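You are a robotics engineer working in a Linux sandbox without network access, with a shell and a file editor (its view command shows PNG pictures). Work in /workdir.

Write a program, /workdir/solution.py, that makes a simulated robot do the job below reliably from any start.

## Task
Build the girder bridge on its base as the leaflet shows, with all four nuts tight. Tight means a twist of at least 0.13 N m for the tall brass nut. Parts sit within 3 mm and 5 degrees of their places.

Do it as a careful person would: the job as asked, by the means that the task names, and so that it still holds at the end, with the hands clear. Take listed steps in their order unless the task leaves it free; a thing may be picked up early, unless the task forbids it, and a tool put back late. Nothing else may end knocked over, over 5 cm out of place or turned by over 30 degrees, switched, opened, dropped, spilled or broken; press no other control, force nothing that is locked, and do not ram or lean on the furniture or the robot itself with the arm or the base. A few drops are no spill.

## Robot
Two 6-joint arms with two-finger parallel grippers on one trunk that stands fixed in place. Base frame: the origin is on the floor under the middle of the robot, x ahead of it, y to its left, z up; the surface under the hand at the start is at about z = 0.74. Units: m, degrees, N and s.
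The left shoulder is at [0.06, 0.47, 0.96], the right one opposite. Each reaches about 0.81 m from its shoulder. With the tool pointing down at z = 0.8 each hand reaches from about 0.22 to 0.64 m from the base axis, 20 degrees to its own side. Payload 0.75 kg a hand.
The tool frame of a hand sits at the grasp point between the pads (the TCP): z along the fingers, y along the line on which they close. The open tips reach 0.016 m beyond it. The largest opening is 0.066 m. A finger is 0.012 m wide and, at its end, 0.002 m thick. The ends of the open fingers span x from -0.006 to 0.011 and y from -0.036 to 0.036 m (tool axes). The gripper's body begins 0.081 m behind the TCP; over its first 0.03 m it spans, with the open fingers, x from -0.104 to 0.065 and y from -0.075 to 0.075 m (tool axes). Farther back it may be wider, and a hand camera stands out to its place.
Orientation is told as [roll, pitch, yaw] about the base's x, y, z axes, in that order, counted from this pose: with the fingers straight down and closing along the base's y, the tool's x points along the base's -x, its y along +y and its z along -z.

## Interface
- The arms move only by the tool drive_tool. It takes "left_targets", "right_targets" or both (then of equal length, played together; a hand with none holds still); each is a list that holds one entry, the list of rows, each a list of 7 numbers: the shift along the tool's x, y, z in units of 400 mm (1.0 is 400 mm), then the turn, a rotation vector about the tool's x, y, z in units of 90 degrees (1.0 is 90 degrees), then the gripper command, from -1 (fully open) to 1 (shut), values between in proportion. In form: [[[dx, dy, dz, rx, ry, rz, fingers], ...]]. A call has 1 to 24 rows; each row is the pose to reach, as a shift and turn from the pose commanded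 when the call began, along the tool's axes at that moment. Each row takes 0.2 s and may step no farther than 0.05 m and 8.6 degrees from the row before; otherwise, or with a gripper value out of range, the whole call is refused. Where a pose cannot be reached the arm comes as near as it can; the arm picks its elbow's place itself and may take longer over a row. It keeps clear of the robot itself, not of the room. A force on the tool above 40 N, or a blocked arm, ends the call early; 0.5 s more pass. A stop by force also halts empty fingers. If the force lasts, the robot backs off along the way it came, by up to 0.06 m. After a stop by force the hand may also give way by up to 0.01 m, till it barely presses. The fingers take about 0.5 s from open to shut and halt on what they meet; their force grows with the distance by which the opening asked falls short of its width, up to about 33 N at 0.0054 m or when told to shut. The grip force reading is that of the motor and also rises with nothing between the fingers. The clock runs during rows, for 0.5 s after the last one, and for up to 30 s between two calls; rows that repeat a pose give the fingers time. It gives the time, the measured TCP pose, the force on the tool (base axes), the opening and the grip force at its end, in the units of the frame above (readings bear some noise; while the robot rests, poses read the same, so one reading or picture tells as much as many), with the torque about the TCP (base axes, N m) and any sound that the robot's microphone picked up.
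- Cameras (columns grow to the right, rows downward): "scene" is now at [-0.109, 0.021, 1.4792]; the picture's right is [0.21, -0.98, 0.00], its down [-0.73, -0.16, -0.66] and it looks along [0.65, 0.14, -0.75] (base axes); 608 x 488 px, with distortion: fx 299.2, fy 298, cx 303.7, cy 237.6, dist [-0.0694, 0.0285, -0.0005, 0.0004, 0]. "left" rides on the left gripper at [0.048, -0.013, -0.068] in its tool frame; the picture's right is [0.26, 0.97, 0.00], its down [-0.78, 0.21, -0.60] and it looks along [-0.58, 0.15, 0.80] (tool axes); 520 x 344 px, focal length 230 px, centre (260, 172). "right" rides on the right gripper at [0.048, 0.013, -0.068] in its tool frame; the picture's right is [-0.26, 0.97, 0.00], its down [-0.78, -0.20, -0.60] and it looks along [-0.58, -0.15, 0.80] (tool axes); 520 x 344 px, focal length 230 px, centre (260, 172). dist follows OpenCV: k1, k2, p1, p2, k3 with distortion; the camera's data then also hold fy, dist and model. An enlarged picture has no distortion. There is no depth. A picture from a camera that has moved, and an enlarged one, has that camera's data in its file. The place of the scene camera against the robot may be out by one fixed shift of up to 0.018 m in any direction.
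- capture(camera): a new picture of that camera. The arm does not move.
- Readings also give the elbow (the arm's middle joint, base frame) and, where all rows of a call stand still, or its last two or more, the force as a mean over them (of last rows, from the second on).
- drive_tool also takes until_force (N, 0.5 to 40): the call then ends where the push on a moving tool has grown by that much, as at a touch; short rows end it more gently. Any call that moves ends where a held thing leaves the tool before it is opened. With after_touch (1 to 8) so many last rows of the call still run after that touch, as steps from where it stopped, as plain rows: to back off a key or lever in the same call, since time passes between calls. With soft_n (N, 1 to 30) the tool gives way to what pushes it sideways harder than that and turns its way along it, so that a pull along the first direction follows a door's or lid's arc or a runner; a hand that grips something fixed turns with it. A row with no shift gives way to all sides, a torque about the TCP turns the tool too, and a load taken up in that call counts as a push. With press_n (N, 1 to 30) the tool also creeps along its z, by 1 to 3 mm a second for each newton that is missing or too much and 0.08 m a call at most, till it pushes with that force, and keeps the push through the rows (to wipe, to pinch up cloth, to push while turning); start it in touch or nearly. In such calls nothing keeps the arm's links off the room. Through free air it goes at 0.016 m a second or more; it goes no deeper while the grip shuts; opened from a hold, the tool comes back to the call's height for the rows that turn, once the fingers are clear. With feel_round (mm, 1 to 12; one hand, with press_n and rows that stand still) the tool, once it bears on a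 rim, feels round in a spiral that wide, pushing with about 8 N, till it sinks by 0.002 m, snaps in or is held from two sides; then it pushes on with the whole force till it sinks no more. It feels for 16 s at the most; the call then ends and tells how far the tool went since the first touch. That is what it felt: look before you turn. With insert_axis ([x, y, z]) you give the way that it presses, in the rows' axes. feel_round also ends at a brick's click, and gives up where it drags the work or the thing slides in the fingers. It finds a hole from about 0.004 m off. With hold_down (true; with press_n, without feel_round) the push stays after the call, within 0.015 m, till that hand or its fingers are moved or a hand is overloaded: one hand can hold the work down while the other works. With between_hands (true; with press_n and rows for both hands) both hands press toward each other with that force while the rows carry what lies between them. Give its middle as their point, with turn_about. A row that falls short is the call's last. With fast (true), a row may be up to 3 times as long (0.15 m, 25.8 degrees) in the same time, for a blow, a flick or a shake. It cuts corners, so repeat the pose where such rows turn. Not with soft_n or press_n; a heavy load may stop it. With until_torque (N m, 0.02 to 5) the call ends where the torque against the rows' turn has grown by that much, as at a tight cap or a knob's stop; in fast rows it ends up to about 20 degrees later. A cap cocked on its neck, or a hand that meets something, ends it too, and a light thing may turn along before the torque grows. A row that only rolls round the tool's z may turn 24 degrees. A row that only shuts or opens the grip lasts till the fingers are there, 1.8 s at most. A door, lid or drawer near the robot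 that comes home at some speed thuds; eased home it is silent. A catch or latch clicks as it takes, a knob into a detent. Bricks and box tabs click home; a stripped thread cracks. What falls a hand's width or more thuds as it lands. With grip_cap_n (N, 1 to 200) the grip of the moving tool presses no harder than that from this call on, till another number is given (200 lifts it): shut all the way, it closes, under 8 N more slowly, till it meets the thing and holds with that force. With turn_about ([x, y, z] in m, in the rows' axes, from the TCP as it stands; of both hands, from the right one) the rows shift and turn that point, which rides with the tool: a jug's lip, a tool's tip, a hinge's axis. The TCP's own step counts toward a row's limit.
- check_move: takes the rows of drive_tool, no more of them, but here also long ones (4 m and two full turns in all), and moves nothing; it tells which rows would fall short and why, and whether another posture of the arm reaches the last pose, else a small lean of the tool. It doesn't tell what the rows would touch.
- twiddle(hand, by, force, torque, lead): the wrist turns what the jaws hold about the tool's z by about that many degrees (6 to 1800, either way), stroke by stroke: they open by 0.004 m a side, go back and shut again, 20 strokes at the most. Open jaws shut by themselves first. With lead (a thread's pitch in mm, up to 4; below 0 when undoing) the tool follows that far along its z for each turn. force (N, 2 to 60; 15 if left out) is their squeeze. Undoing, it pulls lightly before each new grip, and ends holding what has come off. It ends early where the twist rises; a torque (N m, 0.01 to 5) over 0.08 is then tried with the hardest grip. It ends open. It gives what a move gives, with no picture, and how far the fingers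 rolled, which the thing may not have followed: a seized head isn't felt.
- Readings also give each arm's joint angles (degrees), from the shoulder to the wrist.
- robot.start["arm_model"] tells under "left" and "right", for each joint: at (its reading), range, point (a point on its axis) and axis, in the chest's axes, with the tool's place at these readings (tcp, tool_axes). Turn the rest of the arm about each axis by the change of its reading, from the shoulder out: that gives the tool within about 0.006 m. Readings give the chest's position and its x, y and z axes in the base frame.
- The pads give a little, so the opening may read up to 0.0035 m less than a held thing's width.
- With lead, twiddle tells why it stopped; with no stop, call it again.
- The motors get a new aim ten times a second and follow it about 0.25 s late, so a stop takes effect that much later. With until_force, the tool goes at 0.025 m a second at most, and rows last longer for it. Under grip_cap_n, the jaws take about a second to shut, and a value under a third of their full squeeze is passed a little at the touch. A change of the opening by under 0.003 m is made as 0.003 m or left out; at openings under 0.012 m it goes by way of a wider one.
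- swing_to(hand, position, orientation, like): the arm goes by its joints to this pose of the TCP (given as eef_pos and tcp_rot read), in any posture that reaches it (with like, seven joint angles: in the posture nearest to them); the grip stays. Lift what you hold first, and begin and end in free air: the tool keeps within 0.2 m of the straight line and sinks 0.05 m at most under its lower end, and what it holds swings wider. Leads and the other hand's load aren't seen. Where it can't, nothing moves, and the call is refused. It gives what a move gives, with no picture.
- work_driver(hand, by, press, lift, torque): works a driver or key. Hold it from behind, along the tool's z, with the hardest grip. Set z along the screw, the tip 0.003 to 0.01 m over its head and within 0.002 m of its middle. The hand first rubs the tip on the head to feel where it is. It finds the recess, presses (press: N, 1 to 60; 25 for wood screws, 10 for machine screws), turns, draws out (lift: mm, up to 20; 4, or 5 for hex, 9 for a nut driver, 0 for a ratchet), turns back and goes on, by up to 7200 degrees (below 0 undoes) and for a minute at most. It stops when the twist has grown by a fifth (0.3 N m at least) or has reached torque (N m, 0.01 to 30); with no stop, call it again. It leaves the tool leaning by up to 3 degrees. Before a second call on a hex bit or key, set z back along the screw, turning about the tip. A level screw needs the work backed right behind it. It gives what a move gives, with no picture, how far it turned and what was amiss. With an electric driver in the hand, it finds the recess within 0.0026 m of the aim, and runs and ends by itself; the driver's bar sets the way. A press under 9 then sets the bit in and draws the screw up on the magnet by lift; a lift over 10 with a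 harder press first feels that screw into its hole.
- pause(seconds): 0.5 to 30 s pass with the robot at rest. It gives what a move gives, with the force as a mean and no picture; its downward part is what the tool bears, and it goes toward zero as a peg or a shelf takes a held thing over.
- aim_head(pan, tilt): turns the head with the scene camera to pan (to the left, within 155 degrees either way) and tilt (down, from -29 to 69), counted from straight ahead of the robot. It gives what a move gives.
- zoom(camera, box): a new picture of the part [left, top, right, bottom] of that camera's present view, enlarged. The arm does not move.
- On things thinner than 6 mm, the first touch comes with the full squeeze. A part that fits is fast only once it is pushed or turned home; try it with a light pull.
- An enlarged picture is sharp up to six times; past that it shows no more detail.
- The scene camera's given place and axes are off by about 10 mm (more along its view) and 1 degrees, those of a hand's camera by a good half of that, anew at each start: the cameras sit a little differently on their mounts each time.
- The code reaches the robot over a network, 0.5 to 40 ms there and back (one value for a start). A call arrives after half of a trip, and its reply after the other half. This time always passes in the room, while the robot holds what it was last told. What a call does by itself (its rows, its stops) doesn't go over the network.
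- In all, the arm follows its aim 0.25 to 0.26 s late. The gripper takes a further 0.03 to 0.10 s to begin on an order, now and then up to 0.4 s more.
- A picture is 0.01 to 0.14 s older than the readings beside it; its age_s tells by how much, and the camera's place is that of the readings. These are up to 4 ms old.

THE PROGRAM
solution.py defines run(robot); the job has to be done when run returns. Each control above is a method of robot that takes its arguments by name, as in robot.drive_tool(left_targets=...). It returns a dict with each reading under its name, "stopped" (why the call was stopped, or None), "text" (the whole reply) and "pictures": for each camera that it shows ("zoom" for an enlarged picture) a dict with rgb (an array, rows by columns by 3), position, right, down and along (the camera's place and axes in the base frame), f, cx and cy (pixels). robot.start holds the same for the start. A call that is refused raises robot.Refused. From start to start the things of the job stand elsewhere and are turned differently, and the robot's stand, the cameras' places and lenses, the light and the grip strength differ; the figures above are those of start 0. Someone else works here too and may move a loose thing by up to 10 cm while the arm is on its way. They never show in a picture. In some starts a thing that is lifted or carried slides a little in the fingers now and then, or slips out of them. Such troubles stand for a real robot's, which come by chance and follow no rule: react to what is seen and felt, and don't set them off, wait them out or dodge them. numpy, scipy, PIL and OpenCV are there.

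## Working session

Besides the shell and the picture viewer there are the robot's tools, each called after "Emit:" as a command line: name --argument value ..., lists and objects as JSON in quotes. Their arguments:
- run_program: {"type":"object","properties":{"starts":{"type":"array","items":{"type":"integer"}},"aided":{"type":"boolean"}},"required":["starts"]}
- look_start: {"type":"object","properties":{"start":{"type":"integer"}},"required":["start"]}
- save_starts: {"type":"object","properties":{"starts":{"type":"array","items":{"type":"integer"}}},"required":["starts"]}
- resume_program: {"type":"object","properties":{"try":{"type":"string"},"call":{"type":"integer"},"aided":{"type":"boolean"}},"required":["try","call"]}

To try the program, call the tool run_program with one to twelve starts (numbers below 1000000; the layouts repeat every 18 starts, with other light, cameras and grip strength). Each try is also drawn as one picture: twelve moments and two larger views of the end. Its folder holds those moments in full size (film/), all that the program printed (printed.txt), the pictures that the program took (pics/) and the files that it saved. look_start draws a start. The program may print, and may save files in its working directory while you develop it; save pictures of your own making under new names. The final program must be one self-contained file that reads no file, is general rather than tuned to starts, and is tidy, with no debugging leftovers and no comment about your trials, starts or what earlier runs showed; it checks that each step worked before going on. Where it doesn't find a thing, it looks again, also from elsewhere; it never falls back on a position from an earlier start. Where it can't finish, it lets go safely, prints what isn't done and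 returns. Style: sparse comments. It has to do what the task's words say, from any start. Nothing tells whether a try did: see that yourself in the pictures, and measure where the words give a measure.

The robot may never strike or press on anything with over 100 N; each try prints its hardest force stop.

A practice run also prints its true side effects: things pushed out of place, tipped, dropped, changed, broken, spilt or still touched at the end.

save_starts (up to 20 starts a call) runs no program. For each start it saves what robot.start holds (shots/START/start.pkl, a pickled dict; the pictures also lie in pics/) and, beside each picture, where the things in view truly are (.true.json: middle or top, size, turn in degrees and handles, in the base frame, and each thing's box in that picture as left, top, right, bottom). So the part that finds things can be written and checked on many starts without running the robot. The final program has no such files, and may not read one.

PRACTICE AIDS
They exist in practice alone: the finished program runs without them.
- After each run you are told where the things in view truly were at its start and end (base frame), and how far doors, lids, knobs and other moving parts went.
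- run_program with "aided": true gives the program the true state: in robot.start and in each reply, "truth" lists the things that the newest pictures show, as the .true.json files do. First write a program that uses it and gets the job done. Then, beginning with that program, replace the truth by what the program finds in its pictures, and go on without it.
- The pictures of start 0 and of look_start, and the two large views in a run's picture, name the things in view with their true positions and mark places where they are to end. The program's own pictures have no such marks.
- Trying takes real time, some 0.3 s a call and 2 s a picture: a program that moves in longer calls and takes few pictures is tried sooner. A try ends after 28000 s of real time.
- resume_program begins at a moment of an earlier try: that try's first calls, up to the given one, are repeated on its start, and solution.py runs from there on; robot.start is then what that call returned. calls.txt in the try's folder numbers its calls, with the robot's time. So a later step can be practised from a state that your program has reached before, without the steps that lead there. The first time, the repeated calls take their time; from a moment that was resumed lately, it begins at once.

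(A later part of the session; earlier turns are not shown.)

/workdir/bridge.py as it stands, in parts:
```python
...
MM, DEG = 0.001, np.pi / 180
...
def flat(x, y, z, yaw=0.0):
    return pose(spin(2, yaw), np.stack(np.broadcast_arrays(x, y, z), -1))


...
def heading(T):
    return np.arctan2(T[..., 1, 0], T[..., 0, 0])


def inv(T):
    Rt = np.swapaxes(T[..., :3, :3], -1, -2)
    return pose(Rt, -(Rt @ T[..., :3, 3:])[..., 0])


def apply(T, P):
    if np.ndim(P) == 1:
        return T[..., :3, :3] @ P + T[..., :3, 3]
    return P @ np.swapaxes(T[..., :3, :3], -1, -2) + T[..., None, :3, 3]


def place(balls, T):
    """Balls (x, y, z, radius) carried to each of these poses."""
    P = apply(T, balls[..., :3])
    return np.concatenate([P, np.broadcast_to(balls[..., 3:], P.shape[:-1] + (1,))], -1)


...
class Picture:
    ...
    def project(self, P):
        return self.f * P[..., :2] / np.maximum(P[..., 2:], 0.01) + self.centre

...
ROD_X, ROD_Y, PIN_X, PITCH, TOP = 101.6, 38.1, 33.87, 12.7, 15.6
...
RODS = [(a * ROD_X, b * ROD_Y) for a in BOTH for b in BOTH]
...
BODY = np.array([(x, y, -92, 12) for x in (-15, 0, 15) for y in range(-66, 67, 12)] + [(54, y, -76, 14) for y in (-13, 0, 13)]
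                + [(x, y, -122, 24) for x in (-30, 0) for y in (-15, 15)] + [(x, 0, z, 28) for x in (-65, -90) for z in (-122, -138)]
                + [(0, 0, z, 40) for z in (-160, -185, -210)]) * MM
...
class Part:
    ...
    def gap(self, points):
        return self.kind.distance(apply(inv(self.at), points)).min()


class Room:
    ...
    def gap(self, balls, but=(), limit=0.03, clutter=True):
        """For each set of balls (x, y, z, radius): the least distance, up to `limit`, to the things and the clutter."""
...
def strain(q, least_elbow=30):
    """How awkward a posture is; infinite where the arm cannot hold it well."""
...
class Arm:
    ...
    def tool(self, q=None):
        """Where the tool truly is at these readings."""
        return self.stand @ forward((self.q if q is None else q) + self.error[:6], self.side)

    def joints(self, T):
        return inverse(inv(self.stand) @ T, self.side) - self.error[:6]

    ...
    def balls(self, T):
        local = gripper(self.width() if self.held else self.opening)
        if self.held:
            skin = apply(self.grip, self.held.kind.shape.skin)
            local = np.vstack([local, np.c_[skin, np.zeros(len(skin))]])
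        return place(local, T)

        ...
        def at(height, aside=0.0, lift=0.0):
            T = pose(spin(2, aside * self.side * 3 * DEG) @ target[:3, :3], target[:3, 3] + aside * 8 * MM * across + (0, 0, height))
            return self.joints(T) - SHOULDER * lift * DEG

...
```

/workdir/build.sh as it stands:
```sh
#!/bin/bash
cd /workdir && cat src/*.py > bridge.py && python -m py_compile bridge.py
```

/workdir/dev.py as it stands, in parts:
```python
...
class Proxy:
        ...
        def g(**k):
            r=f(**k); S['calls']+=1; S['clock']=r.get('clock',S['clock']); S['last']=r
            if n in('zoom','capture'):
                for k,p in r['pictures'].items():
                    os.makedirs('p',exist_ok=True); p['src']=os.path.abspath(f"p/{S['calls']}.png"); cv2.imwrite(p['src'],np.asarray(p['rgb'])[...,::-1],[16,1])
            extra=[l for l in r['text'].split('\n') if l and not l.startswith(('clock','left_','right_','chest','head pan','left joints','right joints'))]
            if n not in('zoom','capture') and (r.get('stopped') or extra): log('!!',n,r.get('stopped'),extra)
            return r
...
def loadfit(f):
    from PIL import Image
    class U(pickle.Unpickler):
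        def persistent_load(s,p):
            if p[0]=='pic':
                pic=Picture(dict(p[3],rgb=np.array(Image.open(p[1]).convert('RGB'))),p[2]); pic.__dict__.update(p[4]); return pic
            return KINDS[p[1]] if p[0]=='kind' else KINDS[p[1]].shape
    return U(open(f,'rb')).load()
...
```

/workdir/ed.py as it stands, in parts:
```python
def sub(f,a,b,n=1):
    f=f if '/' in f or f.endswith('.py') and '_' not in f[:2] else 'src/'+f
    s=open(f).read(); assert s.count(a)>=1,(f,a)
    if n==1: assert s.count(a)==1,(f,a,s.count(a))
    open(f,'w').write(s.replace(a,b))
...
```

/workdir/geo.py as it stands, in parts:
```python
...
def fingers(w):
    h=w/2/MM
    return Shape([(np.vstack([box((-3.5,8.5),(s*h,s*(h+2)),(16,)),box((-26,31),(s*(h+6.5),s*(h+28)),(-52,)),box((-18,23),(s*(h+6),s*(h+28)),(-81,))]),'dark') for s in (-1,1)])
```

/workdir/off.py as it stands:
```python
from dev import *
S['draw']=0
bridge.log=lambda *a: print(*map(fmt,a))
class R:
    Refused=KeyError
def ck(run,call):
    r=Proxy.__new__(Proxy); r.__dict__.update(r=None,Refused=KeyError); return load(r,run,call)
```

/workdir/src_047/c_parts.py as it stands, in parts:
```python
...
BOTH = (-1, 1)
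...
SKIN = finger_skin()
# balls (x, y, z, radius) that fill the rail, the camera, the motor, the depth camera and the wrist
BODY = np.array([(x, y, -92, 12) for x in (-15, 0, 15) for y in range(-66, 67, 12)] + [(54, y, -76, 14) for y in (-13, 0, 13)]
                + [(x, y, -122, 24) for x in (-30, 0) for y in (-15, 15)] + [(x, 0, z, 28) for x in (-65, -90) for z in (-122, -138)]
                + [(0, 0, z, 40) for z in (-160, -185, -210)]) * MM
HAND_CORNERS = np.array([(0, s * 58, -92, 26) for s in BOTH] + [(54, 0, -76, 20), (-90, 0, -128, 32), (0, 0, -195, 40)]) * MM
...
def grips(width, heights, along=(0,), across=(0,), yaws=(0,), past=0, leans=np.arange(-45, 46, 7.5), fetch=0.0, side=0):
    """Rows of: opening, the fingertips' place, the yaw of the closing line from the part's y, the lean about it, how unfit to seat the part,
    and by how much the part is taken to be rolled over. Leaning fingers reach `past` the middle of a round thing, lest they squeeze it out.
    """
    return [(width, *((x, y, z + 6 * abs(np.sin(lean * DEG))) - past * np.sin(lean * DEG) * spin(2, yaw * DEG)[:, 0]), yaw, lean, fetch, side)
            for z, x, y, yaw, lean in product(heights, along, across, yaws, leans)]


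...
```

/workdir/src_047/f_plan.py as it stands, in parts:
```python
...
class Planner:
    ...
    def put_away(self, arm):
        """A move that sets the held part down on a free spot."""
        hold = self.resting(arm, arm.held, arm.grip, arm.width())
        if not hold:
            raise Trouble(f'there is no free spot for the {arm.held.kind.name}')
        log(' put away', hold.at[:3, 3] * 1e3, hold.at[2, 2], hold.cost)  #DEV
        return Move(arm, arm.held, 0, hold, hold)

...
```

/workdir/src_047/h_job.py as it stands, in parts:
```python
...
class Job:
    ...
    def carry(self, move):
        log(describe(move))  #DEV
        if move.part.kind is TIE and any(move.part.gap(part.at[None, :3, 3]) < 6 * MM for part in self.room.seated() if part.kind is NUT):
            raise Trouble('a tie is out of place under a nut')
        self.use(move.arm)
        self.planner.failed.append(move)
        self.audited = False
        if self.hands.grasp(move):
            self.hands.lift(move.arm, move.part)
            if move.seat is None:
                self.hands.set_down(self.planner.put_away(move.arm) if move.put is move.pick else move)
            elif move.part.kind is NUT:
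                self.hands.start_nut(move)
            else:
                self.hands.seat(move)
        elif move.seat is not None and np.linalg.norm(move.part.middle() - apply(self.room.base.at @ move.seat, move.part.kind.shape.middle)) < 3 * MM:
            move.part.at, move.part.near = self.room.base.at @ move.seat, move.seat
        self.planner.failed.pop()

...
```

View /workdir/v/d81.png

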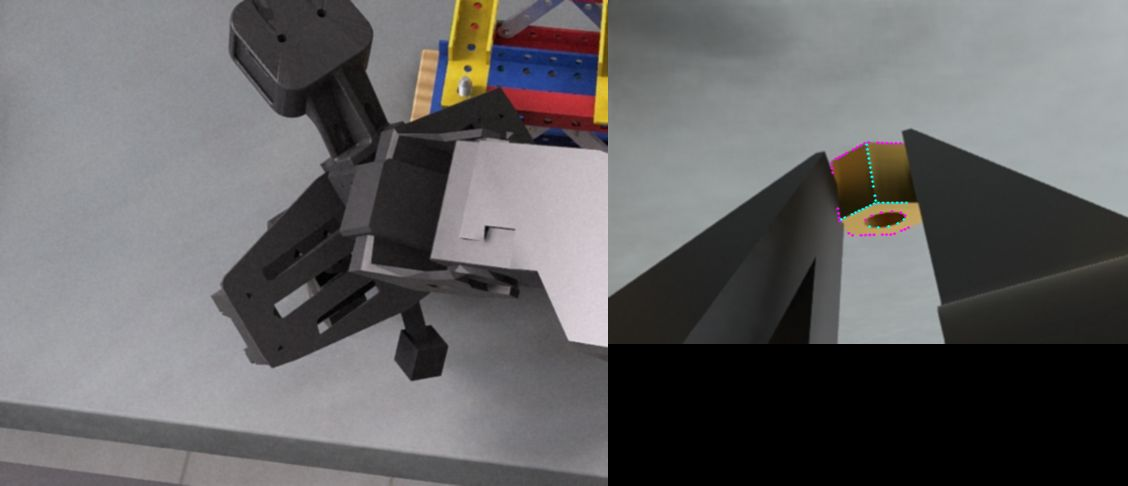

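```bash
cd /workdir; cat > t54.py <<'E'
from off import *
views,bodies,screens,poses,free,search=loadfit('runs/047_start81/o/723.pkl')
job=ck('047_start81',1135); arm=job.arms[1]
T=views[1][1][0]
print('tool',T[:3,3]*1e3,T[:3,:3].round(2).tolist())
print('now',arm.tool()[:3,3]*1e3,'target',arm.target[:3,3]*1e3,arm.reply['right_ft_force'],arm.reply['right_ft_torque'],arm.q/DEG,(arm.aim-arm.q)/DEG)
for TT in (T,arm.tool(),arm.target):
    b=arm.balls(TT); g=job.room.gap(b[:,None],[arm.held],clutter=False); k=g.argmin(); print('gap',g[k]*1e3,apply(inv(TT),b[k,:3])*1e3,b[k]*1e3)
pic,(cam,)=views[0]
im=np.clip(pic.rgb,0,255).astype(np.uint8)[...,::-1].copy(); im=cv2.resize(im,None,fx=2,fy=2)
for x,y,z,r in place(BODY,T):
    P=apply(inv(cam),np.array([x,y,z])); u=(pic.project(P)*2).astype(int); cv2.circle(im,tuple(map(int,u)),int(2*pic.f*r/P[2]),(0,255,0),1)
for x,y in RODS:
    W=apply(job.room.base.at,np.array([x,y,TOP+102])*MM); print('rod',W*1e3,apply(inv(arm.tool()),W)*1e3)
    u=(pic.project(apply(inv(cam),W))*2).astype(int); cv2.circle(im,tuple(map(int,u)),6,(255,0,255),-1)
cv2.imwrite('v/d81.png',im)
E
python t54.py
```

```text
tool [348.1 131.3 778.3] [[-0.54, -0.73, 0.41], [-0.58, 0.68, 0.44], [-0.6, -0.0, -0.8]]
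now [349.6 135.8 779.4] target [347.2 131.3 752.8] [-11.6, -24.0, 26.6] [-0.64, -1.39, -1.55] [ 70.4  58.   58.3 -29.4  31.7  45.6] [-0.   1.9 -0.2  0.8 -1.4 -0.6]
gap 6.179191172122955 [-15. -66. -92.] [366.7  54.6 860.8  12. ]
gap 5.702866241335869 [-15. -66. -92.] [366.9  57.5 860.6  12. ]
gap 2.2510820999741554 [-15. -66. -92.] [366.6  54.5 835.1  12. ]
rod [387.8  66.7 858.2] [-29.9 -75.  -77. ]
rod [464.   67.5 857.9] [ -71.1 -130.1  -44.2]
rod [ 390.1 -136.5  857.4] [  85.6 -215.2 -168. ]
rod [ 466.3 -135.7  857.2] [  44.5 -270.4 -135.2]
```

View /workdir/v/d81.png

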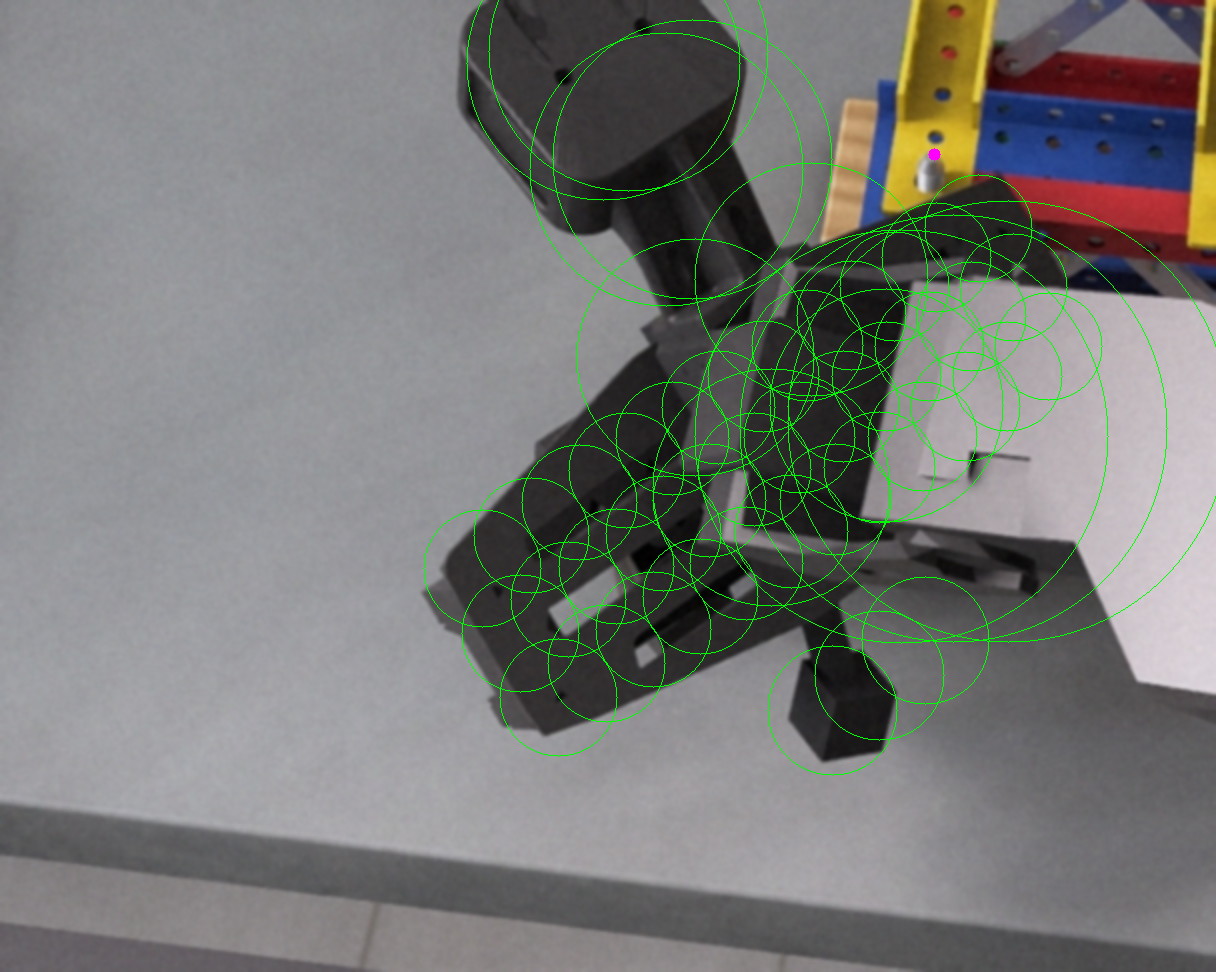

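```bash
cd /workdir; cat src/f_plan.py
```

```text
# ---------------------------------------------------------------- choosing grips and places to set things down

HOVER = 7 * MM
RELAY, SHOVES = 3, 8
FRONT = 0.42  # nearer the robot than this, a part that falls may bounce off the table
RIM = np.pad(BASE.shape.skin[BASE.shape.skin[:, 2] < 5 * MM], ((0, 0), (0, 1)))


class Hold:
    """A way to hold a part at a pose: how wide the fingers may open there, and how far above it they must let go."""

    def __init__(self, cost, at, opening, drop):
        self.cost, self.at, self.opening, self.drop = cost, at, opening, drop


class Move:
    def __init__(self, arm, part, grip, pick, put, seat=None):
        self.arm, self.part, self.grip, self.pick, self.put, self.seat = arm, part, grip, pick, put, seat
        self.cost, self.base = pick.cost + put.cost + part.kind.effort[grip], arm.room.base.at


Slide = namedtuple('Slide', 'goal move clearing')


def entry(kind, seat):
    """How far above its seat a part's holes meet the tips that they go over."""
    tips = (TOP + 98.5) * MM if kind is TIE and abs(seat[0, 3]) < 0.05 else kind.tips
    return tips - seat[2, 3] - kind.holes[0, 2]


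def way_out(T):
    """For each pose of the tool: the steepest way up that is square to the closing line, for a rise of 1."""
    way = (0, 0, 1) - T[..., :3, 1] * T[..., 2:3, 1].clip(-0.7, 0.7)
    return way / way[..., 2:]


class Planner:
    def __init__(self, room, arms):
        self.room, self.arms, self.failed = room, arms, []

    def reach(self, arm, kind, at, grips, rise, least_elbow):
        """The strain of holding a part at each pose, by grip and by turn of the part."""
        T = (at[..., None, :, :] @ kind.turns)[..., None, :, :, :] @ kind.grips[grips, None]
        return np.maximum(strain(arm.joints(T), least_elbow), strain(arm.joints(up(rise) @ T), least_elbow - 3)), T

    def holds(self, arm, kind, at, rise, but, grips, drops=(0,), least_elbow=30):
        """For each of these grips that works, the best way to hold a part at a pose."""
        grips, upright = np.array(grips, int), at[2, 2] > 0.99
        cost, T = self.reach(arm, kind, at, grips, rise, least_elbow)
        g, turn = np.nonzero(np.isfinite(cost + kind.effort[grips, None]))
        best = {}
        for drop, spare in product(drops, (7, 4) if upright else (7, 4, 13)):
            extra = drop / 0.012 + (spare != 7) * 0.5
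            worth = np.array([grips[a] not in best or best[grips[a]].cost > cost[a, b] + extra for a, b in zip(g, turn)], bool)
            if not worth.any():
                continue
            a, b = g[worth], turn[worth]
            opening = np.minimum(kind.widths[grips[a]] + 2 * spare * MM, OPEN)
            balls = place(gripper(opening), up(drop) @ T[a, b])
            fingers = self.room.gap(balls[:, :-len(BODY)], but, 7 * MM, clutter=False) / MM
            if not upright:  # the fingers must come down past the part itself, and shut on nothing else
                for height in (0, 0.005, 0.01, 0.016, 0.024):
                    tips = place(balls[:, TIPS], pose(p=height * way_out(T[a, b])))
                    fingers = np.min([fingers, kind.distance(apply(inv(at), tips[..., :3])).min(1) / MM + 1, self.room.gap(tips, but, 7 * MM, False) / MM], 0)
                shut = self.room.gap(place(gripper(kind.widths[grips[a]])[:, TIPS], T[a, b]), but, 6 * MM, False) / MM
                fingers = np.minimum(fingers, 1.3 * shut)
            body = self.room.gap(balls[:, -len(BODY):], but, 20 * MM, clutter=False) / MM
            clutter = self.room.clutter_gap(balls).min(-1) / MM
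            total = cost[a, b] + extra + np.square((7 - fingers) / 3.5) + ((20 - body) / 8) ** 3 + 4 * (clutter < 2) + (clutter < 8)
            for k in np.flatnonzero((fingers > 1.5) & (body > 4) & (clutter > -3) & ((balls[..., 2] - balls[..., 3]).min(-1) > TABLE + MM)):
                if grips[a[k]] not in best or total[k] < best[grips[a[k]]].cost:
                    best[grips[a[k]]] = Hold(total[k], at @ kind.turns[b[k]], opening[k], drop)
        return best

    def shun(self, arm, kind, holds, end):
        """Raises the cost of holds that are like those of moves which failed at this end ('pick' or 'put')."""
        for move, (grip, hold) in product(self.failed, holds.items()):
            if move.part.kind is kind and np.linalg.norm(apply(getattr(move, end).at - hold.at, kind.shape.middle)) < 0.015:
                hold.cost += 0.7 + 2 * (move.arm is arm and kind.styles[grip] == kind.styles[move.grip])
        return holds

    def picks(self, arm, part, anyhow=False):
        """The holds for taking a part; one that lies, and is alike at both ends, may be stood on either."""
        ways, grips = part.at @ np.array(part.kind.ends), np.flatnonzero(part.kind.usual | anyhow)
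        found = [item for at in ways[ways[:, 2, 2] > ways[:, 2, 2].max() - 0.5]
                 for item in self.holds(arm, part.kind, at, 0.04, [part], grips, least_elbow=20).items()]
        return self.shun(arm, part.kind, dict(sorted(found, key=lambda item: -item[1].cost)), 'pick')

    def puts(self, arm, kind, seat, but):
        drops = (0, 0.01, 0.02, 0.03) if kind is PIER else (0.007,) if kind is NUT else (0, 0.005)
        holds = self.holds(arm, kind, self.room.base.at @ seat, entry(kind, seat) + 0.02, but, np.flatnonzero(kind.firm), drops)
        return self.shun(arm, kind, holds, 'put')

    def to_seat(self, parts, seats):
        """The best next move that brings one of the parts to, or nearer to, one of the seats."""
        kind = parts[0].kind
        picks = {(arm, part): self.picks(arm, part) for arm in self.arms for part in parts}
        puts = {(arm, n): self.puts(arm, kind, seat, parts[:len(parts) == 1]) for arm in self.arms for n, seat in enumerate(seats)}
        moves = [Move(arm, part, grip, picks[arm, part][grip], put, seats[n]) for (arm, n), holds in puts.items()
                 for part in parts for grip, put in holds.items() if grip in picks[arm, part]]
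        best = min(moves, key=lambda move: move.cost, default=None)
        if best and best.cost < 7:
            return best
        onward = self.table(kind, [(arm, holds) for (arm, _), holds in puts.items()])
        for part in sorted(parts, key=lambda p: self.table(kind, [(arm, picks[arm, p]) for arm in self.arms]).min()):
            relay = self.aside(part, onward)
            if relay:
                return relay if best is None or relay.cost + RELAY < best.cost else best
        return best

    def table(self, kind, found):
        """The least cost by arm and grip, from (arm, holds) pairs."""
        cost = np.full((len(self.arms), len(kind.grips)), np.inf)
        for arm, holds in found:
            for grip, hold in holds.items():
                cost[self.arms.index(arm), grip] = min(cost[self.arms.index(arm), grip], hold.cost)
        return cost

    def spots(self, part, avoid=()):
        """Poses on the free table, or on the bare base, where a part can stand well clear of everything and of the zones to avoid."""
        kind, room = part.kind, self.room
        yaws = np.arange(0, 2 * np.pi / len(kind.turns) - 0.01, 22.5 * DEG)
        x, y, yaw = np.array(list(product(np.arange(*AREA[:, 0], 0.015), np.arange(*AREA[:, 1], 0.02), yaws))).T
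        at = flat(x, y, TABLE, yaw)
        foot = kind.shape.skin[kind.shape.skin[:, 2] < 2 * MM]
        ends = apply(at, foot[[foot[:, 0].argmin(), foot[:, 0].argmax()]].clip(-0.09, 0.09))
        at = at[(ends[..., :2] @ room.safe[:, :2].T + room.safe[:, 2] < 0).all((1, 2))]
        foot = np.c_[foot, np.zeros(len(foot))][::len(foot) // 16 + 1]
        balls = place(foot, at)
        at = at[(room.gap(balls, [part], clutter=False) > 0.016) & (room.floor_gap(balls).min(-1) > 0.012)]
        for zone in avoid:
            at = at[((place(foot, at)[..., :2] @ zone[:, :2].T + zone[:, 2]).max(-1) > 0.025).all(-1)]
        if kind in (PIER, GIRDER) and not avoid:
            x, y, yaw = np.array(list(product((-0.04, -0.02, 0, 0.02, 0.04), (-0.03, -0.015, 0, 0.015, 0.03), yaws))).T
            on_base = flat(x, y, TOP * MM, yaw)
            on_base = room.base.at @ on_base[np.abs(place(foot, on_base)[..., 1]).max(1) < 0.055]
            at = np.concatenate([at, on_base[room.gap(place(foot, up(0.02) @ on_base), [part], clutter=False) > 0.016]])
        return at

    def aside(self, part, onward=None, avoid=()):
        """A move to a free spot from where the part gets on best, given the cost of its last move by arm and grip."""
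        kind = part.kind
        picks = [self.picks(arm, part) for arm in self.arms]
        first = self.table(kind, zip(self.arms, picks)) + kind.effort
        last = kind.effort + (np.zeros_like(first) if onward is None else onward)
        spots = self.spots(part, avoid)
        if not (np.isfinite(first).any() and np.isfinite(last).any() and len(spots)):
            return None
        grips = set()
        for style, cost in product(np.unique(kind.styles[kind.usual]), (*first, *last, kind.effort)):
            alike = np.flatnonzero(kind.styles == style)
            grips.add(alike[(cost[alike] + 1e-3 * kind.effort[alike]).clip(0, 1e3).argmin()])
        grips = sorted(grips)
        first, last = first[:, grips], last[:, grips]
        there = np.array([[self.reach(arm, kind, spots, [grip], 0.04, 24)[0].min((1, 2)) for grip in grips] for arm in self.arms])
        way = 3 * np.linalg.norm(spots[:, :2, 3] - part.at[:2, 3], axis=1) + np.square(np.maximum(FRONT - spots[:, 0, 3], 0) / 0.08)
        checked, doubt = {}, np.zeros(len(spots))
        for _ in range(80):
            rest = (there + last[..., None]).min((0, 1))
            hop = (there + doubt + rest).min(2) + kind.effort[grips] + 2 * RELAY
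            total = first[..., None] + there + way + doubt + np.minimum(rest, (there + hop[..., None]).min((0, 1)))
            a, g, k = np.unravel_index(total.argmin(), total.shape)
            if not np.isfinite(total[a, g, k]):
                break
            if k in checked:
                move = Move(self.arms[a], part, grips[g], picks[a][grips[g]], checked[k][a][grips[g]])
                move.cost = total[a, g, k]
                return move
            checked[k] = [self.holds(arm, kind, spots[k], 0.04, [part], grips, least_elbow=24) for arm in self.arms]
            for (arm, holds), end in product(zip(self.arms, checked[k]), ('pick', 'put')):
                self.shun(arm, kind, holds, end)
            there[..., k] = self.table(kind, zip(self.arms, checked[k]))[:, grips]
            doubt += 0.15 + 0.3 * (np.linalg.norm(spots[:, :2, 3] - spots[k, :2, 3], axis=1) < 0.025)
            doubt[list(checked)] = 0
        return None

    def movable(self):
        return [part for part in self.room.loose() if any(self.picks(arm, part) for arm in self.arms)]

    def clear(self, part, zone):
        """A move that takes a part out of a zone or, where there is no spot for it, takes a smaller one away to make room."""
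        room, parts = self.room, self.room.parts
        move = self.aside(part, avoid=[zone])
        smaller = [] if move else [other for other in self.movable() if other.kind.shape.radius < part.kind.shape.radius]
        if smaller:
            room.parts = [other for other in parts if other not in smaller]
            move = self.aside(part, avoid=[zone])
            room.parts = parts
            if move:
                skin = apply(move.put.at, part.kind.shape.skin)
                return self.aside(min(smaller, key=lambda other: other.gap(skin)), avoid=[zone, ConvexHull(skin[:, :2]).equations])
        return move

    def rescue(self, parts):
        """A move that takes up one of the parts anyhow, to put it away as it then sits in the fingers."""
        moves = [Move(arm, part, grip, pick, pick) for part in parts for arm in self.arms for grip, pick in self.picks(arm, part, True).items()]
        moves = {(move.arm, move.part.kind.styles[move.grip]): move for move in sorted(moves, key=lambda move: -move.cost)}
        best = (np.inf, None)
        for rank, move in enumerate(sorted(moves.values(), key=lambda move: move.cost)):
            kind = move.part.kind
            if move.pick.cost + 2 < best[0]:
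                put = self.resting(move.arm, move.part, inv(kind.grips[move.grip]), kind.widths[move.grip], lying=rank < 8 or best[1] is None)
                best = min(best, (move.pick.cost + put.cost + rank / 10 if put else np.inf, move), key=lambda offer: offer[0])
        return best[1]

    def uncover(self, part):
        """A move that takes another loose part away from beside this one."""
        skin = apply(part.at, part.kind.shape.skin)
        gaps = {other: other.gap(skin) for other in self.room.loose() if other is not part}
        for other in sorted(gaps, key=gaps.get):
            move = gaps[other] < 0.025 and (self.clear(other, ConvexHull(skin[:, :2]).equations - (0, 0, 0.015)) or self.rescue([other]))
            if move:
                return move

    def resting(self, arm, part, grip, width, lying=True):
        """The best way to set a part down that sits in the fingers like this: upright, or else lying so that it can be taken anew."""
        kind, opening, at = part.kind, min(width + 0.012, OPEN), part.at
        places = (self.spots(part)[:, None] @ kind.turns[::1 + 2 * kind.round]).reshape(-1, 4, 4)
        yaws = np.round(heading(places), 2)
        for rest, end in product(kind.rests[:1] + kind.tipped * bool(abs(grip[1, 1]) > 0.9) + kind.rests[1:] * lying, kind.ends):
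            balls = place(gripper(min(opening, width + 8 * MM)), rest @ end @ inv(grip))
            if (balls[:, 2] - balls[:, 3]).min() < -MM:
                continue
            spots, offers = places @ rest @ end, {}
            tools = spots @ inv(grip)
            cost = strain(arm.joints(tools), 24) + strain(arm.joints(up(0.04) @ tools), 24) + 4 * (1 + tools[:, 2, 2])
            cost += 6 * np.linalg.norm(spots[:, :2, 3] - (0.42, 0.2 * arm.side), axis=1)
            for k in np.argsort(cost)[:min(np.isfinite(cost).sum(), 1500)]:
                balls = place(gripper(opening), tools[k])
                if yaws[k] not in offers and self.room.gap(balls, [part]) > 5 * MM and self.room.gap(balls[-len(BODY):], [part]) > 12 * MM:
                    part.at = spots[k]
                    offers[yaws[k]] = Hold(cost[k] + (rest[2, 2] < 0.3 and min(self.take_strain([part], True), 99)), spots[k], opening, 0)
            part.at = at
            if offers:
                return min(offers.values(), key=lambda hold: hold.cost)

    def put_away(self, arm):
        """A move that sets the held part down on a free spot."""
        hold = self.resting(arm, arm.held, arm.grip, arm.width())
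        if not hold:
            raise Trouble(f'there is no free spot for the {arm.held.kind.name}')
        log(' put away', hold.at[:3, 3] * 1e3, hold.at[2, 2], hold.cost)  #DEV
        return Move(arm, arm.held, 0, hold, hold)

    def top_strain(self, bases, spare):
        """For each pose of the base: the strain of putting on the trusses, ties and nuts, with some reach to spare."""
        cost = np.zeros(len(bases))
        for kind in (NUT, TRUSS, TIE):
            grips = np.flatnonzero(kind.firm & (kind.effort < 2.2) & (kind.leans % 15 == 0))
            for seat in kind.seats:
                k = np.flatnonzero(np.isfinite(cost))
                if len(k):
                    costs = [self.reach(arm, kind, flat(spare, -spare * arm.side, 0) @ bases[k] @ seat, grips, entry(kind, seat) + 0.02, 30)[0]
                             for arm in self.arms]
                    cost[k] += (np.min(costs, (0, 3)) + kind.effort[grips]).min(-1)
        return cost

    def slid(self, slides):
        base = self.room.base.at
        return flat(base[0, 3] + slides[..., 0], base[1, 3] + slides[..., 1], TABLE, heading(base) + slides[..., 2])

    def take_strain(self, parts, anyhow=False):
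        """The least cost of taking one of these parts."""
        kind = parts[0].kind
        return (self.table(kind, [(arm, self.picks(arm, part, anyhow)) for arm in self.arms for part in parts]) + kind.effort).min()

    def end_strain(self, at):
        """How hard it is, with the finished bridge standing at a pose, to take the loose nuts and then to push it back."""
        room, base, parts = self.room, self.room.base.at, self.room.parts
        nuts, bridge = room.loose(NUT), room.seated() + [Part(kind, at, seat=seat) for kind in (TRUSS, TIE) for seat in kind.seats]
        room.parts = bridge + nuts
        room.set_base(at)
        cost = sum(min(self.take_strain([nut]), 40) for nut in nuts)
        room.parts = bridge
        cost += 15 * (not self.can_shove(base))
        room.parts = parts
        room.set_base(base)
        return cost

    def station(self):
        """A slide of the base that brings its top within reach and frees the nuts behind it; None if there is no need."""
        base = self.room.base.at
        least = self.end_strain(up(-1) @ base)
        in_reach = self.top_strain(base[None], 4 * MM)[0] < 10
        if in_reach and self.end_strain(base) < least + 6:
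            return None
        slides = np.array(list(product(np.arange(-0.18, 0.001, 0.01), np.arange(-0.2, 0.201, 0.01), (-12 * DEG, 0, 12 * DEG))))
        slide = self.best_slide(slides, self.top_strain(self.slid(slides), 12 * MM), lambda at: max(self.end_strain(at) - least, 0))
        if slide is None and not in_reach:
            raise Trouble('the base cannot be brought within reach')
        return slide if slide and np.linalg.norm((slide.goal - base)[:2, 3]) > 0.015 or not in_reach else None

    def unblock(self, parts, seats, most):
        """A slide of the base after which one of the parts can be taken and seated, at a cost below `most`; or None."""
        room, base, kind = self.room, self.room.base.at, parts[0].kind
        slides = np.array(list(product((0.02, 0, -0.025, -0.05), (-0.12, -0.09, -0.07, -0.05, -0.035, 0, 0.035, 0.05, 0.07, 0.09, 0.12), (0,))))
        cost = []
        for at in self.slid(slides):
            room.set_base(at)
            puts = self.table(kind, [(arm, self.puts(arm, kind, seat, ())) for arm in self.arms for seat in seats])
            cost.append(self.take_strain(parts, parts[0].at[2, 2] < 0.9) + puts.min())
        room.set_base(base)
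        cost = np.array(cost)
        return self.best_slide(slides, np.where(cost < min(most, cost[~slides.any(1)][0] - 3), cost, np.inf))

    def best_slide(self, slides, cost, more_cost=lambda at: 0):
        """Of these slides (x, y, yaw), the best that can be made, by a seated part as a handle or else by pushing."""
        room, base = self.room, self.room.base.at
        cost = cost + 50 * np.hypot(slides[:, 0], 1.5 * slides[:, 1]) + 8 * np.abs(slides[:, 2])
        handles = [(arm, part, grip, pick) for part in room.seated() if part.kind in (PIER, GIRDER, DECK) and len(room.seated()) < 8
                   for arm in self.arms for grip, pick in self.picks(arm, part).items() if part.kind.firm[grip]]
        movable, stuck, best = self.movable(), [], (np.inf, None)
        for k in np.argsort(cost)[:400]:
            if cost[k] >= best[0]:
                break
            goal = self.slid(slides[k])
            swept = place(RIM, self.slid(np.outer(np.linspace(0.3, 1, 8) ** 2, slides[k]))).reshape(-1, 4)
            blockers = [part for part in room.loose() if part.gap(swept[:, :3]) < min(0.014, part.gap(apply(base, RIM[:, :3])) - MM)]
            total = cost[k] + 3 * len(blockers) + 600 * max(0.015 - room.floor_gap(swept).min(), 0)
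            if total < best[0] and all(part in movable and stuck.count(part) < 4 for part in blockers):
                moves = [Move(arm, part, grip, pick, Hold(0, goal @ inv(base) @ pick.at, pick.opening, 0)) for arm, part, grip, pick in handles]
                for move in moves:
                    move.cost += strain(move.arm.joints(move.put.at @ move.part.kind.grips[move.grip]))
                    move.cost += {DECK: 0, GIRDER: 8, PIER: 8 + 1e3 * max(np.hypot(*slides[k, :2]) - 0.06, 0)}[move.part.kind]
                move = min((move for move in moves if move.cost < 35), key=lambda m: m.cost, default=None)
                total += move.cost / 4 if move else 9
                total += more_cost(goal) if total < best[0] else 0
                if total < best[0] and (move or self.can_shove(goal)):
                    clearing = [self.clear(part, ConvexHull(swept[:, :2]).equations) for part in blockers]
                    stuck += [part for part, way in zip(blockers, clearing) if not way]
                    total += sum(4 * (way.part is not part) if way else np.inf for part, way in zip(blockers, clearing))
                    if total < best[0]:
                        best = total, Slide(goal, move, min(clearing, key=lambda way: way.cost, default=None))
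        return best[1]

    def can_shove(self, goal):
        """Whether a few pushes bring the base to a pose."""
        room, base = self.room, self.room.base.at
        for _ in range(SHOVES):
            shove = self.shove(goal)
            if not shove:
                break
            room.set_base(shove[2])
        short = np.linalg.norm((goal - room.base.at)[:2, 3])
        room.set_base(base)
        return short < 0.019

    def shove(self, home):
        """The best push of the base toward a pose: the arm, the tool's pose on the base, and where the base goes; or None."""
        room, base = self.room, self.room.base.at
        way, turn = (home - base)[:2, 3], np.clip(heading(inv(base) @ home), -6 * DEG, 6 * DEG)
        best = (np.inf, None)
        for side, length in product(range(4), (0.02, 0.035, 0.05, 0.07)):
            face = flat(0, 0, 0, side * np.pi / 2) @ flat(-BASE.shape.high[side % 2], 0, 10.5 * MM)
            shift = length * (base @ face)[:2, 0]
            gain = np.linalg.norm(way) - np.linalg.norm(way - shift)
            t = np.linspace(0, 1, 5)
            path = flat(*(base[:2, 3] + np.outer(t, shift)).T, TABLE, heading(base) + t * turn)
            cost = -200 * gain + 600 * max(0.01 - room.floor_gap(place(RIM, path[1:])).min(), 0)
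            for arm, lean, roll in product(self.arms, (25, 35), (0, 1)) if gain > 4 * MM else ():
                R = spin(1, -lean * DEG) @ DOWN @ spin(2, roll * np.pi)
                touch = face @ pose(R, -R @ (FINGER[0, 1 + roll] * MM, 0, PAD[2]))
                total = cost + strain(arm.joints(np.array([path @ touch, up(0.04) @ path @ touch]))).max() + lean / 25
                if total < best[0]:
                    hand = place(gripper(OPEN), base @ touch)
                    behind = hand - np.r_[0.02 * shift / length, 0, 0]
                    if room.gap(hand, [room.base], clutter=False) > 4 * MM and room.gap(behind) > 4 * MM:
                        best = total, (arm, touch, path[-1])
        return best[1]
```

```bash
cd /workdir; cat t33.py | head -70; cat mc.py | head -40; nproc
```

```text
from off import *
import glob
NM={'bridge base':BASE,'cream pier':PIER,'green cross girder':GIRDER,'blue bridge deck':DECK,'red side truss':TRUSS,'yellow top tie':TIE,'tall brass nut':NUT}
def setup(s):
    r=R(); r.start=pickle.load(open(f'shots/{s%18}/start.pkl','rb')); job=Job(r); room=job.room
    ts=[t for f in glob.glob(f'shots/{s%18}/pics/*.true.json') for t in json.load(open(f))['things'] if t['name'] in NM]
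    seen=set()
    for t in ts:
        if tuple(t['centre']) in seen: continue
        seen.add(tuple(t['centre'])); k=NM[t['name']]; p=Part(k,flat(*t['centre'][:2],TABLE,t['yaw']*DEG))
        if k is BASE: room.base=p
        else: room.parts.append(p)
    X,Y,Z=np.meshgrid(*[np.arange(a,b,CELL) for a,b in AREA.T],LAYERS,indexing='ij'); b=room.base.at[:3,3]
    solid=((X>b[0]+0.15+0.47*np.maximum(Z-.02,0))&(np.abs(Y-b[1])<0.21)&(Z<0.26))|((np.abs(X-0.44)<0.09)&(np.abs(Y-b[1]+0.23)<0.015)&(Z<0.04))|((np.abs(X-0.45)<0.1)&(np.abs(Y-b[1]-0.45)<0.015)&(Z<0.04))
    room.clutter=np.float32(ndimage.distance_transform_edt(~solid,sampling=(CELL,CELL,LAYERS[1]))); room.floor=room.clutter[...,0]
    room.safe=ConvexHull(np.vstack([apply(t.at,t.kind.shape.corners*(0.9,1,1))[:,:2] for t in room.things()])).equations
    if os.environ.get('REAL'):
        run=sorted(glob.glob(f'runs/{os.environ["REAL"]}_start{s}'))[-1][5:]; calls=sorted(int(f[:-4]) for f in os.listdir(f'runs/{run}/ck') if f[0].isdigit())
        old=ck(run,calls[min(2,len(calls)-1)]); room.base.at=old.room.base.at; room.parts=[Part(p.kind,p.at) for p in old.room.parts]; room.safe=old.room.safe
        if os.environ['REAL']>'034': room.clutter,room.floor=old.room.clutter,old.room.floor
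        for a,o in zip(job.arms,old.arms): a.set_error(o.error)
    for a in job.arms: a.calibrated=True
    out=[]
    def carry(m):
        out.append(f"{m.part.kind.name[:2]}{'' if m.seat is not None else '~'}{m.arm.name[0]}{m.part.kind.leans[m.grip]:.0f}"+(f'({m.cost:.0f})' if m.cost>6 and m.seat is not None or m.pick.cost>3 else ''))
        m.part.at=m.put.at; m.part.seat=m.seat; m.part.tight=True
        if m.seat is not None: job.slides=0
    def drag(m):
        d=(m.put.at-m.pick.at)[:2,3]*1e3; out.append(f'DRAG{m.part.kind.name[0]}({d[0]:.0f},{d[1]:.0f})'); room.set_base(m.put.at@inv(m.pick.at)@room.base.at); return True
    def push(arm,touch,goal):
        d=(goal-room.base.at)[:2,3]*1e3; out.append(f'PUSH({d[0]:.0f},{d[1]:.0f})'); room.set_base(goal)
    def search(kind): raise Trouble('-')
    job.carry=carry; job.hands.drag=drag; job.hands.push=push; job.use=lambda a:a; job.survey=lambda:0; job.search=search; job.audit=lambda:setattr(job,'audited',True)
    return job,out
bridge.log=lambda *a:0
if __name__=='__main__':
  for s in map(int,sys.argv[1:]):
    job,out=setup(s); t=time.time(); b=job.room.base.at[:2,3]*1e3
    try:
        for n in range(60):
            if not job.step(): break
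    except Trouble as e: out.append(str(e).upper())
    print(s,b.round().astype(int),' '.join(out),f'{time.time()-t:.0f}s',flush=True)
import os,sys
from t33 import *
for arg in sys.argv[2:]:
    os.environ['REAL'],s=arg.split(':'); s=int(s); rng=np.random.default_rng(s+1000*int(sys.argv[1]))
    job,out=setup(s); room=job.room; carry=job.carry; t=time.time(); n_drop=[0]
    def c(m):
        p,k=m.part,m.part.kind
        if m.put is m.pick:
            h=job.planner.resting(m.arm,p,inv(k.grips[m.grip]),k.widths[m.grip]); p.at=h.at if h.at[2,2]<0.3 else flat(*h.at[:2,3],TABLE,heading(h.at)); out.append('RESCUE'); return
        if n_drop[0]<4 and rng.random()<0.2:
            for _ in range(30):
                f=rng.random(); xy=(m.pick.at*(1-f)+m.put.at*f)[:2,3]+rng.normal(size=2)*(0.02+0.05*f); rest=k.rests[rng.integers(len(k.rests))]
                at=flat(*xy,TABLE,rng.random()*7)@rest; sk=apply(at,k.shape.skin)
                if room.gap(np.c_[sk,0*sk[:,0]],[p])>3*MM and (xy@room.safe[:,:2].T+room.safe[:,2]<0.01).all() and room.support(xy)==TABLE:
                    p.at=at; n_drop[0]+=1; out.append(f'\n  FALL {k.name}{(xy*1e3).round().astype(int).tolist()} up{rest[2,2]:.0f} base{(room.base.at[:2,3]*1e3).round().astype(int).tolist()}'); return
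        carry(m)
    job.carry=c; res='ok'
    try:
        for n in range(70):
            if not job.step(): break
        else: res='LOOP'
    except Trouble as e: res=str(e).upper()
    print(arg,res,n,f'{time.time()-t:.0f}s','slides',job.slides,'' if res in('ok','-') else ' '.join(out).split('\n')[-1][:260],flush=True)
    if res not in('ok','-'):
        for a in ('carry','use','survey','search','audit'): delattr(job,a)
        del job.hands.drag,job.hands.push; job.robot=job.scene.robot=None
        for a in job.arms: a.robot=None
        P(open(f'v/mc{sys.argv[1]}_{s}.pkl','wb')).dump(job)
2
```

```bash
cd /workdir; (OMP_NUM_THREADS=1 REAL=047 python t33.py 73 74 76 77 79 80 81 82 83 85 88 89 > v/before47.txt 2>&1 &) ; OMP_NUM_THREADS=1 REAL=045 python t33.py 55 56 58 59 60 61 62 63 66 67 68 75 > v/before45.txt 2>&1; sleep 20; python - <<'E'
from ed import *
sub('src/c_parts.py','''BODY = np.array([(x, y, -92, 12) for x in (-15, 0, 15) for y in range(-66, 67, 12)] + [(54, y, -76, 14) for y in (-13, 0, 13)]
                + [(x, y, -122, 24) for x in (-30, 0) for y in (-15, 15)] + [(x, 0, z, 28) for x in (-65, -90) for z in (-122, -138)]
                + [(0, 0, z, 40) for z in (-160, -185, -210)]) * MM''','''BODY = np.array([(x, y, -92, 12) for x in (-15, 0, 15) for y in range(-66, 67, 12)] + [(22 * a, 70 * b, -86, 6) for a in BOTH for b in BOTH]
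                + [(54, y, -76, 14) for y in (-13, 0, 13)] + [(x, y, -122, 24) for x in (-30, 0) for y in (-15, 15)]
                + [(x, 0, z, 28) for x in (-65, -90) for z in (-122, -138)] + [(0, 0, z, 40) for z in (-160, -185, -210)]) * MM''')
sub('src/c_parts.py','that fill the rail, the camera','that fill the rail and its corners, the camera')
sub('src/f_plan.py','''    def top_strain(''','''    def as_held(self, move):
        """A move to a free spot, made to suit the way in which the part has come to sit in the fingers."""
        arm, kind = move.arm, move.part.kind
        if move.put is not move.pick:
            if len(kind.turns) > 2:
                move.put.at = flat(*move.put.at[:3, 3], heading(move.put.at @ kind.grips[move.grip] @ arm.grip))
            tool = move.put.at @ inv(arm.grip)
            if np.isfinite(strain(arm.joints(tool), 16)) and self.room.gap(place(BODY, tool), [move.part], clutter=False) > 3 * MM:
                return move
        return self.put_away(arm)

    def top_strain(''')
sub('src/h_job.py','self.planner.put_away(move.arm) if move.put is move.pick else move)','self.planner.as_held(move))')
E
cat v/before47.txt v/before45.txt | wc -l
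```

```text
24
```

```bash
cd /workdir; ./build.sh; (OMP_NUM_THREADS=1 REAL=047 python t33.py 73 74 76 77 79 80 81 82 83 85 88 89 > v/after47.txt 2>&1 &) ; OMP_NUM_THREADS=1 REAL=045 python t33.py 55 56 58 59 60 61 62 63 66 67 68 75 > v/after45.txt 2>&1; sleep 25; for r in 45 47; do diff <(sed -E 's/ [0-9]+s$//' v/before$r.txt) <(sed -E 's/ [0-9]+s$//' v/after$r.txt) | cut -c1-330; done
```

```text
1c1
< 55 [ 560 -115] pil-22 pil-38 pi~l-8 pir-8 pi~l-15 pir-8 gil-45 gi~l-15 gir-15 der-15 DRAGd(-120,90) trr0 trr-15 til0 til-8 til38 ti~l15 tir-30 nur0 nur0 nu~r0 nul0 nu~r-37 nul0 PUSH(70,6) PUSH(6,-70) PUSH(35,3) PUSH(3,-35)
---
> 55 [ 560 -115] pil-22 pil-38 pi~l-8 pir-8 pi~l-15 pir-8 gil-45 gi~l-15 gir-15 der-15 DRAGd(-120,90) trr0 trr-15 til0 til-8 til38 ti~l30 tir-22 nur0 nur0 nu~r0 nul0 nu~r-37 nul0 PUSH(70,6) PUSH(6,-70) PUSH(35,3) PUSH(3,-35)
3,4c3,4
< 58 [528 -70] pil-15 pil-38 pi~l0 pir-30 pi~l-38 pir-8 gir-15 gil30 der-15 DRAGd(-100,40) trr0 trr15 til0 til22 ti~l-15 tir-15 ti~l0 tir-30 nur0 nu~r-30 nur0 nu~r-30 nul0 nu~r-15 nul0(6) PUSH(68,18) PUSH(11,-69)
< 59 [510 -37] pil-8 pir-22 pil-30 de~l-8 DRAGp(-50,0) pir-45 gil-8 gi~l-22 gir-15 del-22 DRAGd(-40,30) trl-8 trl-22 til0 til-8 til30 ti~l-15 tir-15 nur0 nur0 nu~r0 nul0 nu~r0 nul0 PUSH(70,-1) PUSH(-0,-35)
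---
> 58 [528 -70] pil-15 pil-38 pi~l0 pir-30 pi~l-38 pir-8 gir-15 gil30 der-15 DRAGd(-100,40) trr0 trr15 til0 til22 ti~l0 tir-30 ti~l0 tir-30 nur0 nu~r-30 nur0 nu~r-30 nul0 nu~r-15 nul0(6) PUSH(68,18) PUSH(11,-69)
> 59 [510 -37] pil-8 pir-22 pil-30 de~l-8 DRAGp(-50,0) pir-45 gil-15 gi~l-22 gir-15 del-22 DRAGd(-40,30) trl-8 trl-22 til0 til-8 til30 ti~l-15 tir-15 nur0 nur0 nu~r0 nul0 nu~r0 nul0 PUSH(70,-1) PUSH(-0,-35)
7,8c7,8
< 62 [521 -28] pil-8 pil-30 pil-45 DRAGp(0,-35) pi~l-38 pir-15 gil-22 gi~l-15 gir-8 der-22 DRAGd(-90,50) trr-8 trl-30 til0 til-8 til30 ti~l-22 tir22 nur0 nur0 nu~r-37 nul0 nu~r-37 nul0 PUSH(70,0) PUSH(20,0)
< 63 [514 -61] pil-15 pil-30 pi~l0 pir0 pi~l-30 pir-15 gil22 gi~l15 gir-38 der-15 ti~l0 DRAGd(-80,60) trr-8 trl-30 til0 til-8 til30 ti~l-15 tir-15 nur0 nur0 nu~r-45 nul0 nu~r-45 nul0 PUSH(70,2) PUSH(2,-70)
---
> 62 [521 -28] pil-8 pil-30 pil-45 DRAGp(0,-35) pi~l-38 pir-15 gil-22 gi~l-15 gir-8 der-22 DRAGd(-90,50) trr-8 trr-22 til0 til-8 til30 ti~l-22 tir-22 nur0 nur0 nu~r-37 nul0 nu~r-37 nul0 PUSH(70,0) PUSH(20,0)
> 63 [514 -61] pil-15 pil-30 pi~l0 pir0 pi~l-30 pir-15 gil22 gi~l-15 gir-38 der-15 ti~l0 DRAGd(-80,60) trr-8 trl-30 til0 til-8 til30 ti~l-15 tir-15 nur0 nur0 nu~r-45 nul0 nu~r-45 nul0 PUSH(70,2) PUSH(2,-70)
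1,3c1,3
< 73 [ 534 -123] pil-22 pil-38 pi~l-15 pir-30 pi~l-15 pir-30 gil-45 gi~l-15 gir-15 der-15 DRAGd(-120,90) trr0 trr-15 til0 til-8 til38 ti~l30 tir-30 nur0 nur0 nu~r0 nul0 nu~r-30 nul0 PUSH(70,6) PUSH(6,-70) PUSH(35,3) PUSH(3,-35)
< 74 [529 -12] pil0 pil-15 pil-45 pi~l0 pir-22 gil-15 gi~l8 gir-30 de~l0 del30 tr~l0 nu~r0 DRAGd(-100,-10) trr-8 trl-22 til0 til-8 til30 ti~l-30 tir22 nur0 nur0 nu~r-15 nul0(5) nu~r-15 nul0(5) PUSH(70,5) PUSH(35,2)
< 76 [534 -70] pil-15 pil-38 pi~l-38 pir-8 pi~l0 pir-30 gir-15 gil30 der-15 DRAGd(-100,50) trr0 trr15 til0 til15 ti~l30 tir-30 ti~l30 tir-30 nur0 nu~r-30 nur0 nu~r-15 nul0 nu~r-45 nul0 PUSH(68,17) PUSH(10,-69)
---
> 73 [ 534 -123] pil-22 pil-38 pi~l-15 pir-30 pi~l-15 pir-30 gil-45 gi~l-15 gir-15 der-15 DRAGd(-120,90) trr0 trr-15 til0 til-8 til38 ti~l38 tir30 nur0 nur0 nu~r0 nul0 nu~r-30 nul0 PUSH(70,6) PUSH(6,-70) PUSH(35,3) PUSH(3,-35)
> 74 [529 -12] pil0 pil-15 pil-45 pi~l0 pir-22 gil-15 gi~l8 gir-30 de~l0 del30 tr~l0 nu~r0 DRAGd(-100,-10) trr-8 trl-22 til0 til-8 til30 ti~l30 tir-22 nur0 nur0 nu~r-15 nul0(5) nu~r-15 nul0(6) PUSH(70,5) PUSH(35,2)
> 76 [534 -70] pil-15 pil-38 pi~l-38 pir-8 pi~l0 pir-30 gir-15 gil30 der-15 DRAGd(-100,50) trr0 trr15 til0 til15 ti~l30 tir-30 ti~l30 tir-30 nur0 nu~r-30 nur0 nu~r-15 nul0 nu~r-37 nul0 PUSH(68,17) PUSH(10,-69)
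6c6
< 80 [513 -20] pil-8 pil-30 pil-45 DRAGp(0,-35) pi~l-45 pir-15 gil-22 gi~l30 gir-15 der-22 DRAGd(-90,50) trr-8 trr-22 til0 til-8 til30 ti~l22 tir-22 nur0 nur0 nu~r-37 nul0 nu~r-37 nul0 PUSH(70,-0)
---
> 80 [513 -20] pil-8 pil-30 pil-45 DRAGp(0,-35) pi~l-45 pir-15 gil-22 gi~l30 gir-15 der-22 DRAGd(-90,50) trr-8 trr-22 til0 til-8 til30 ti~l-22 tir-22 nur0 nur0 nu~r-37 nul0 nu~r-37 nul0 PUSH(70,-0)
11c11
< 88 [563  24] pil-8 pil-30 pil-45 pi~l0 pir38 gil-15 gi~l-45 gir-45(10) del38(6) tr~l0 tr~l0 DRAGd(-170,20) trl0 trl-8 til0 til0 til0 til15 nur0 nu~l-45 nul0 nu~r30 nur0 nu~r-30 nu~l-30 nul0 PUSH(69,-14) PUSH(70,-7) PUSH(35,0)
---
> 88 [563  24] pil-8 pil-30 pil-45 pi~l0 pir38 gil-15 gi~l-45 gir-45(10) del38(6) tr~l0 tr~l0 DRAGd(-170,20) trl0 trl-8 til0 til0 til0 til15 nur0 nu~l-45 nul0 nu~r-30 nur0 nu~r-30 nu~l-30 nul0 PUSH(69,-14) PUSH(70,-7) PUSH(35,0)
```

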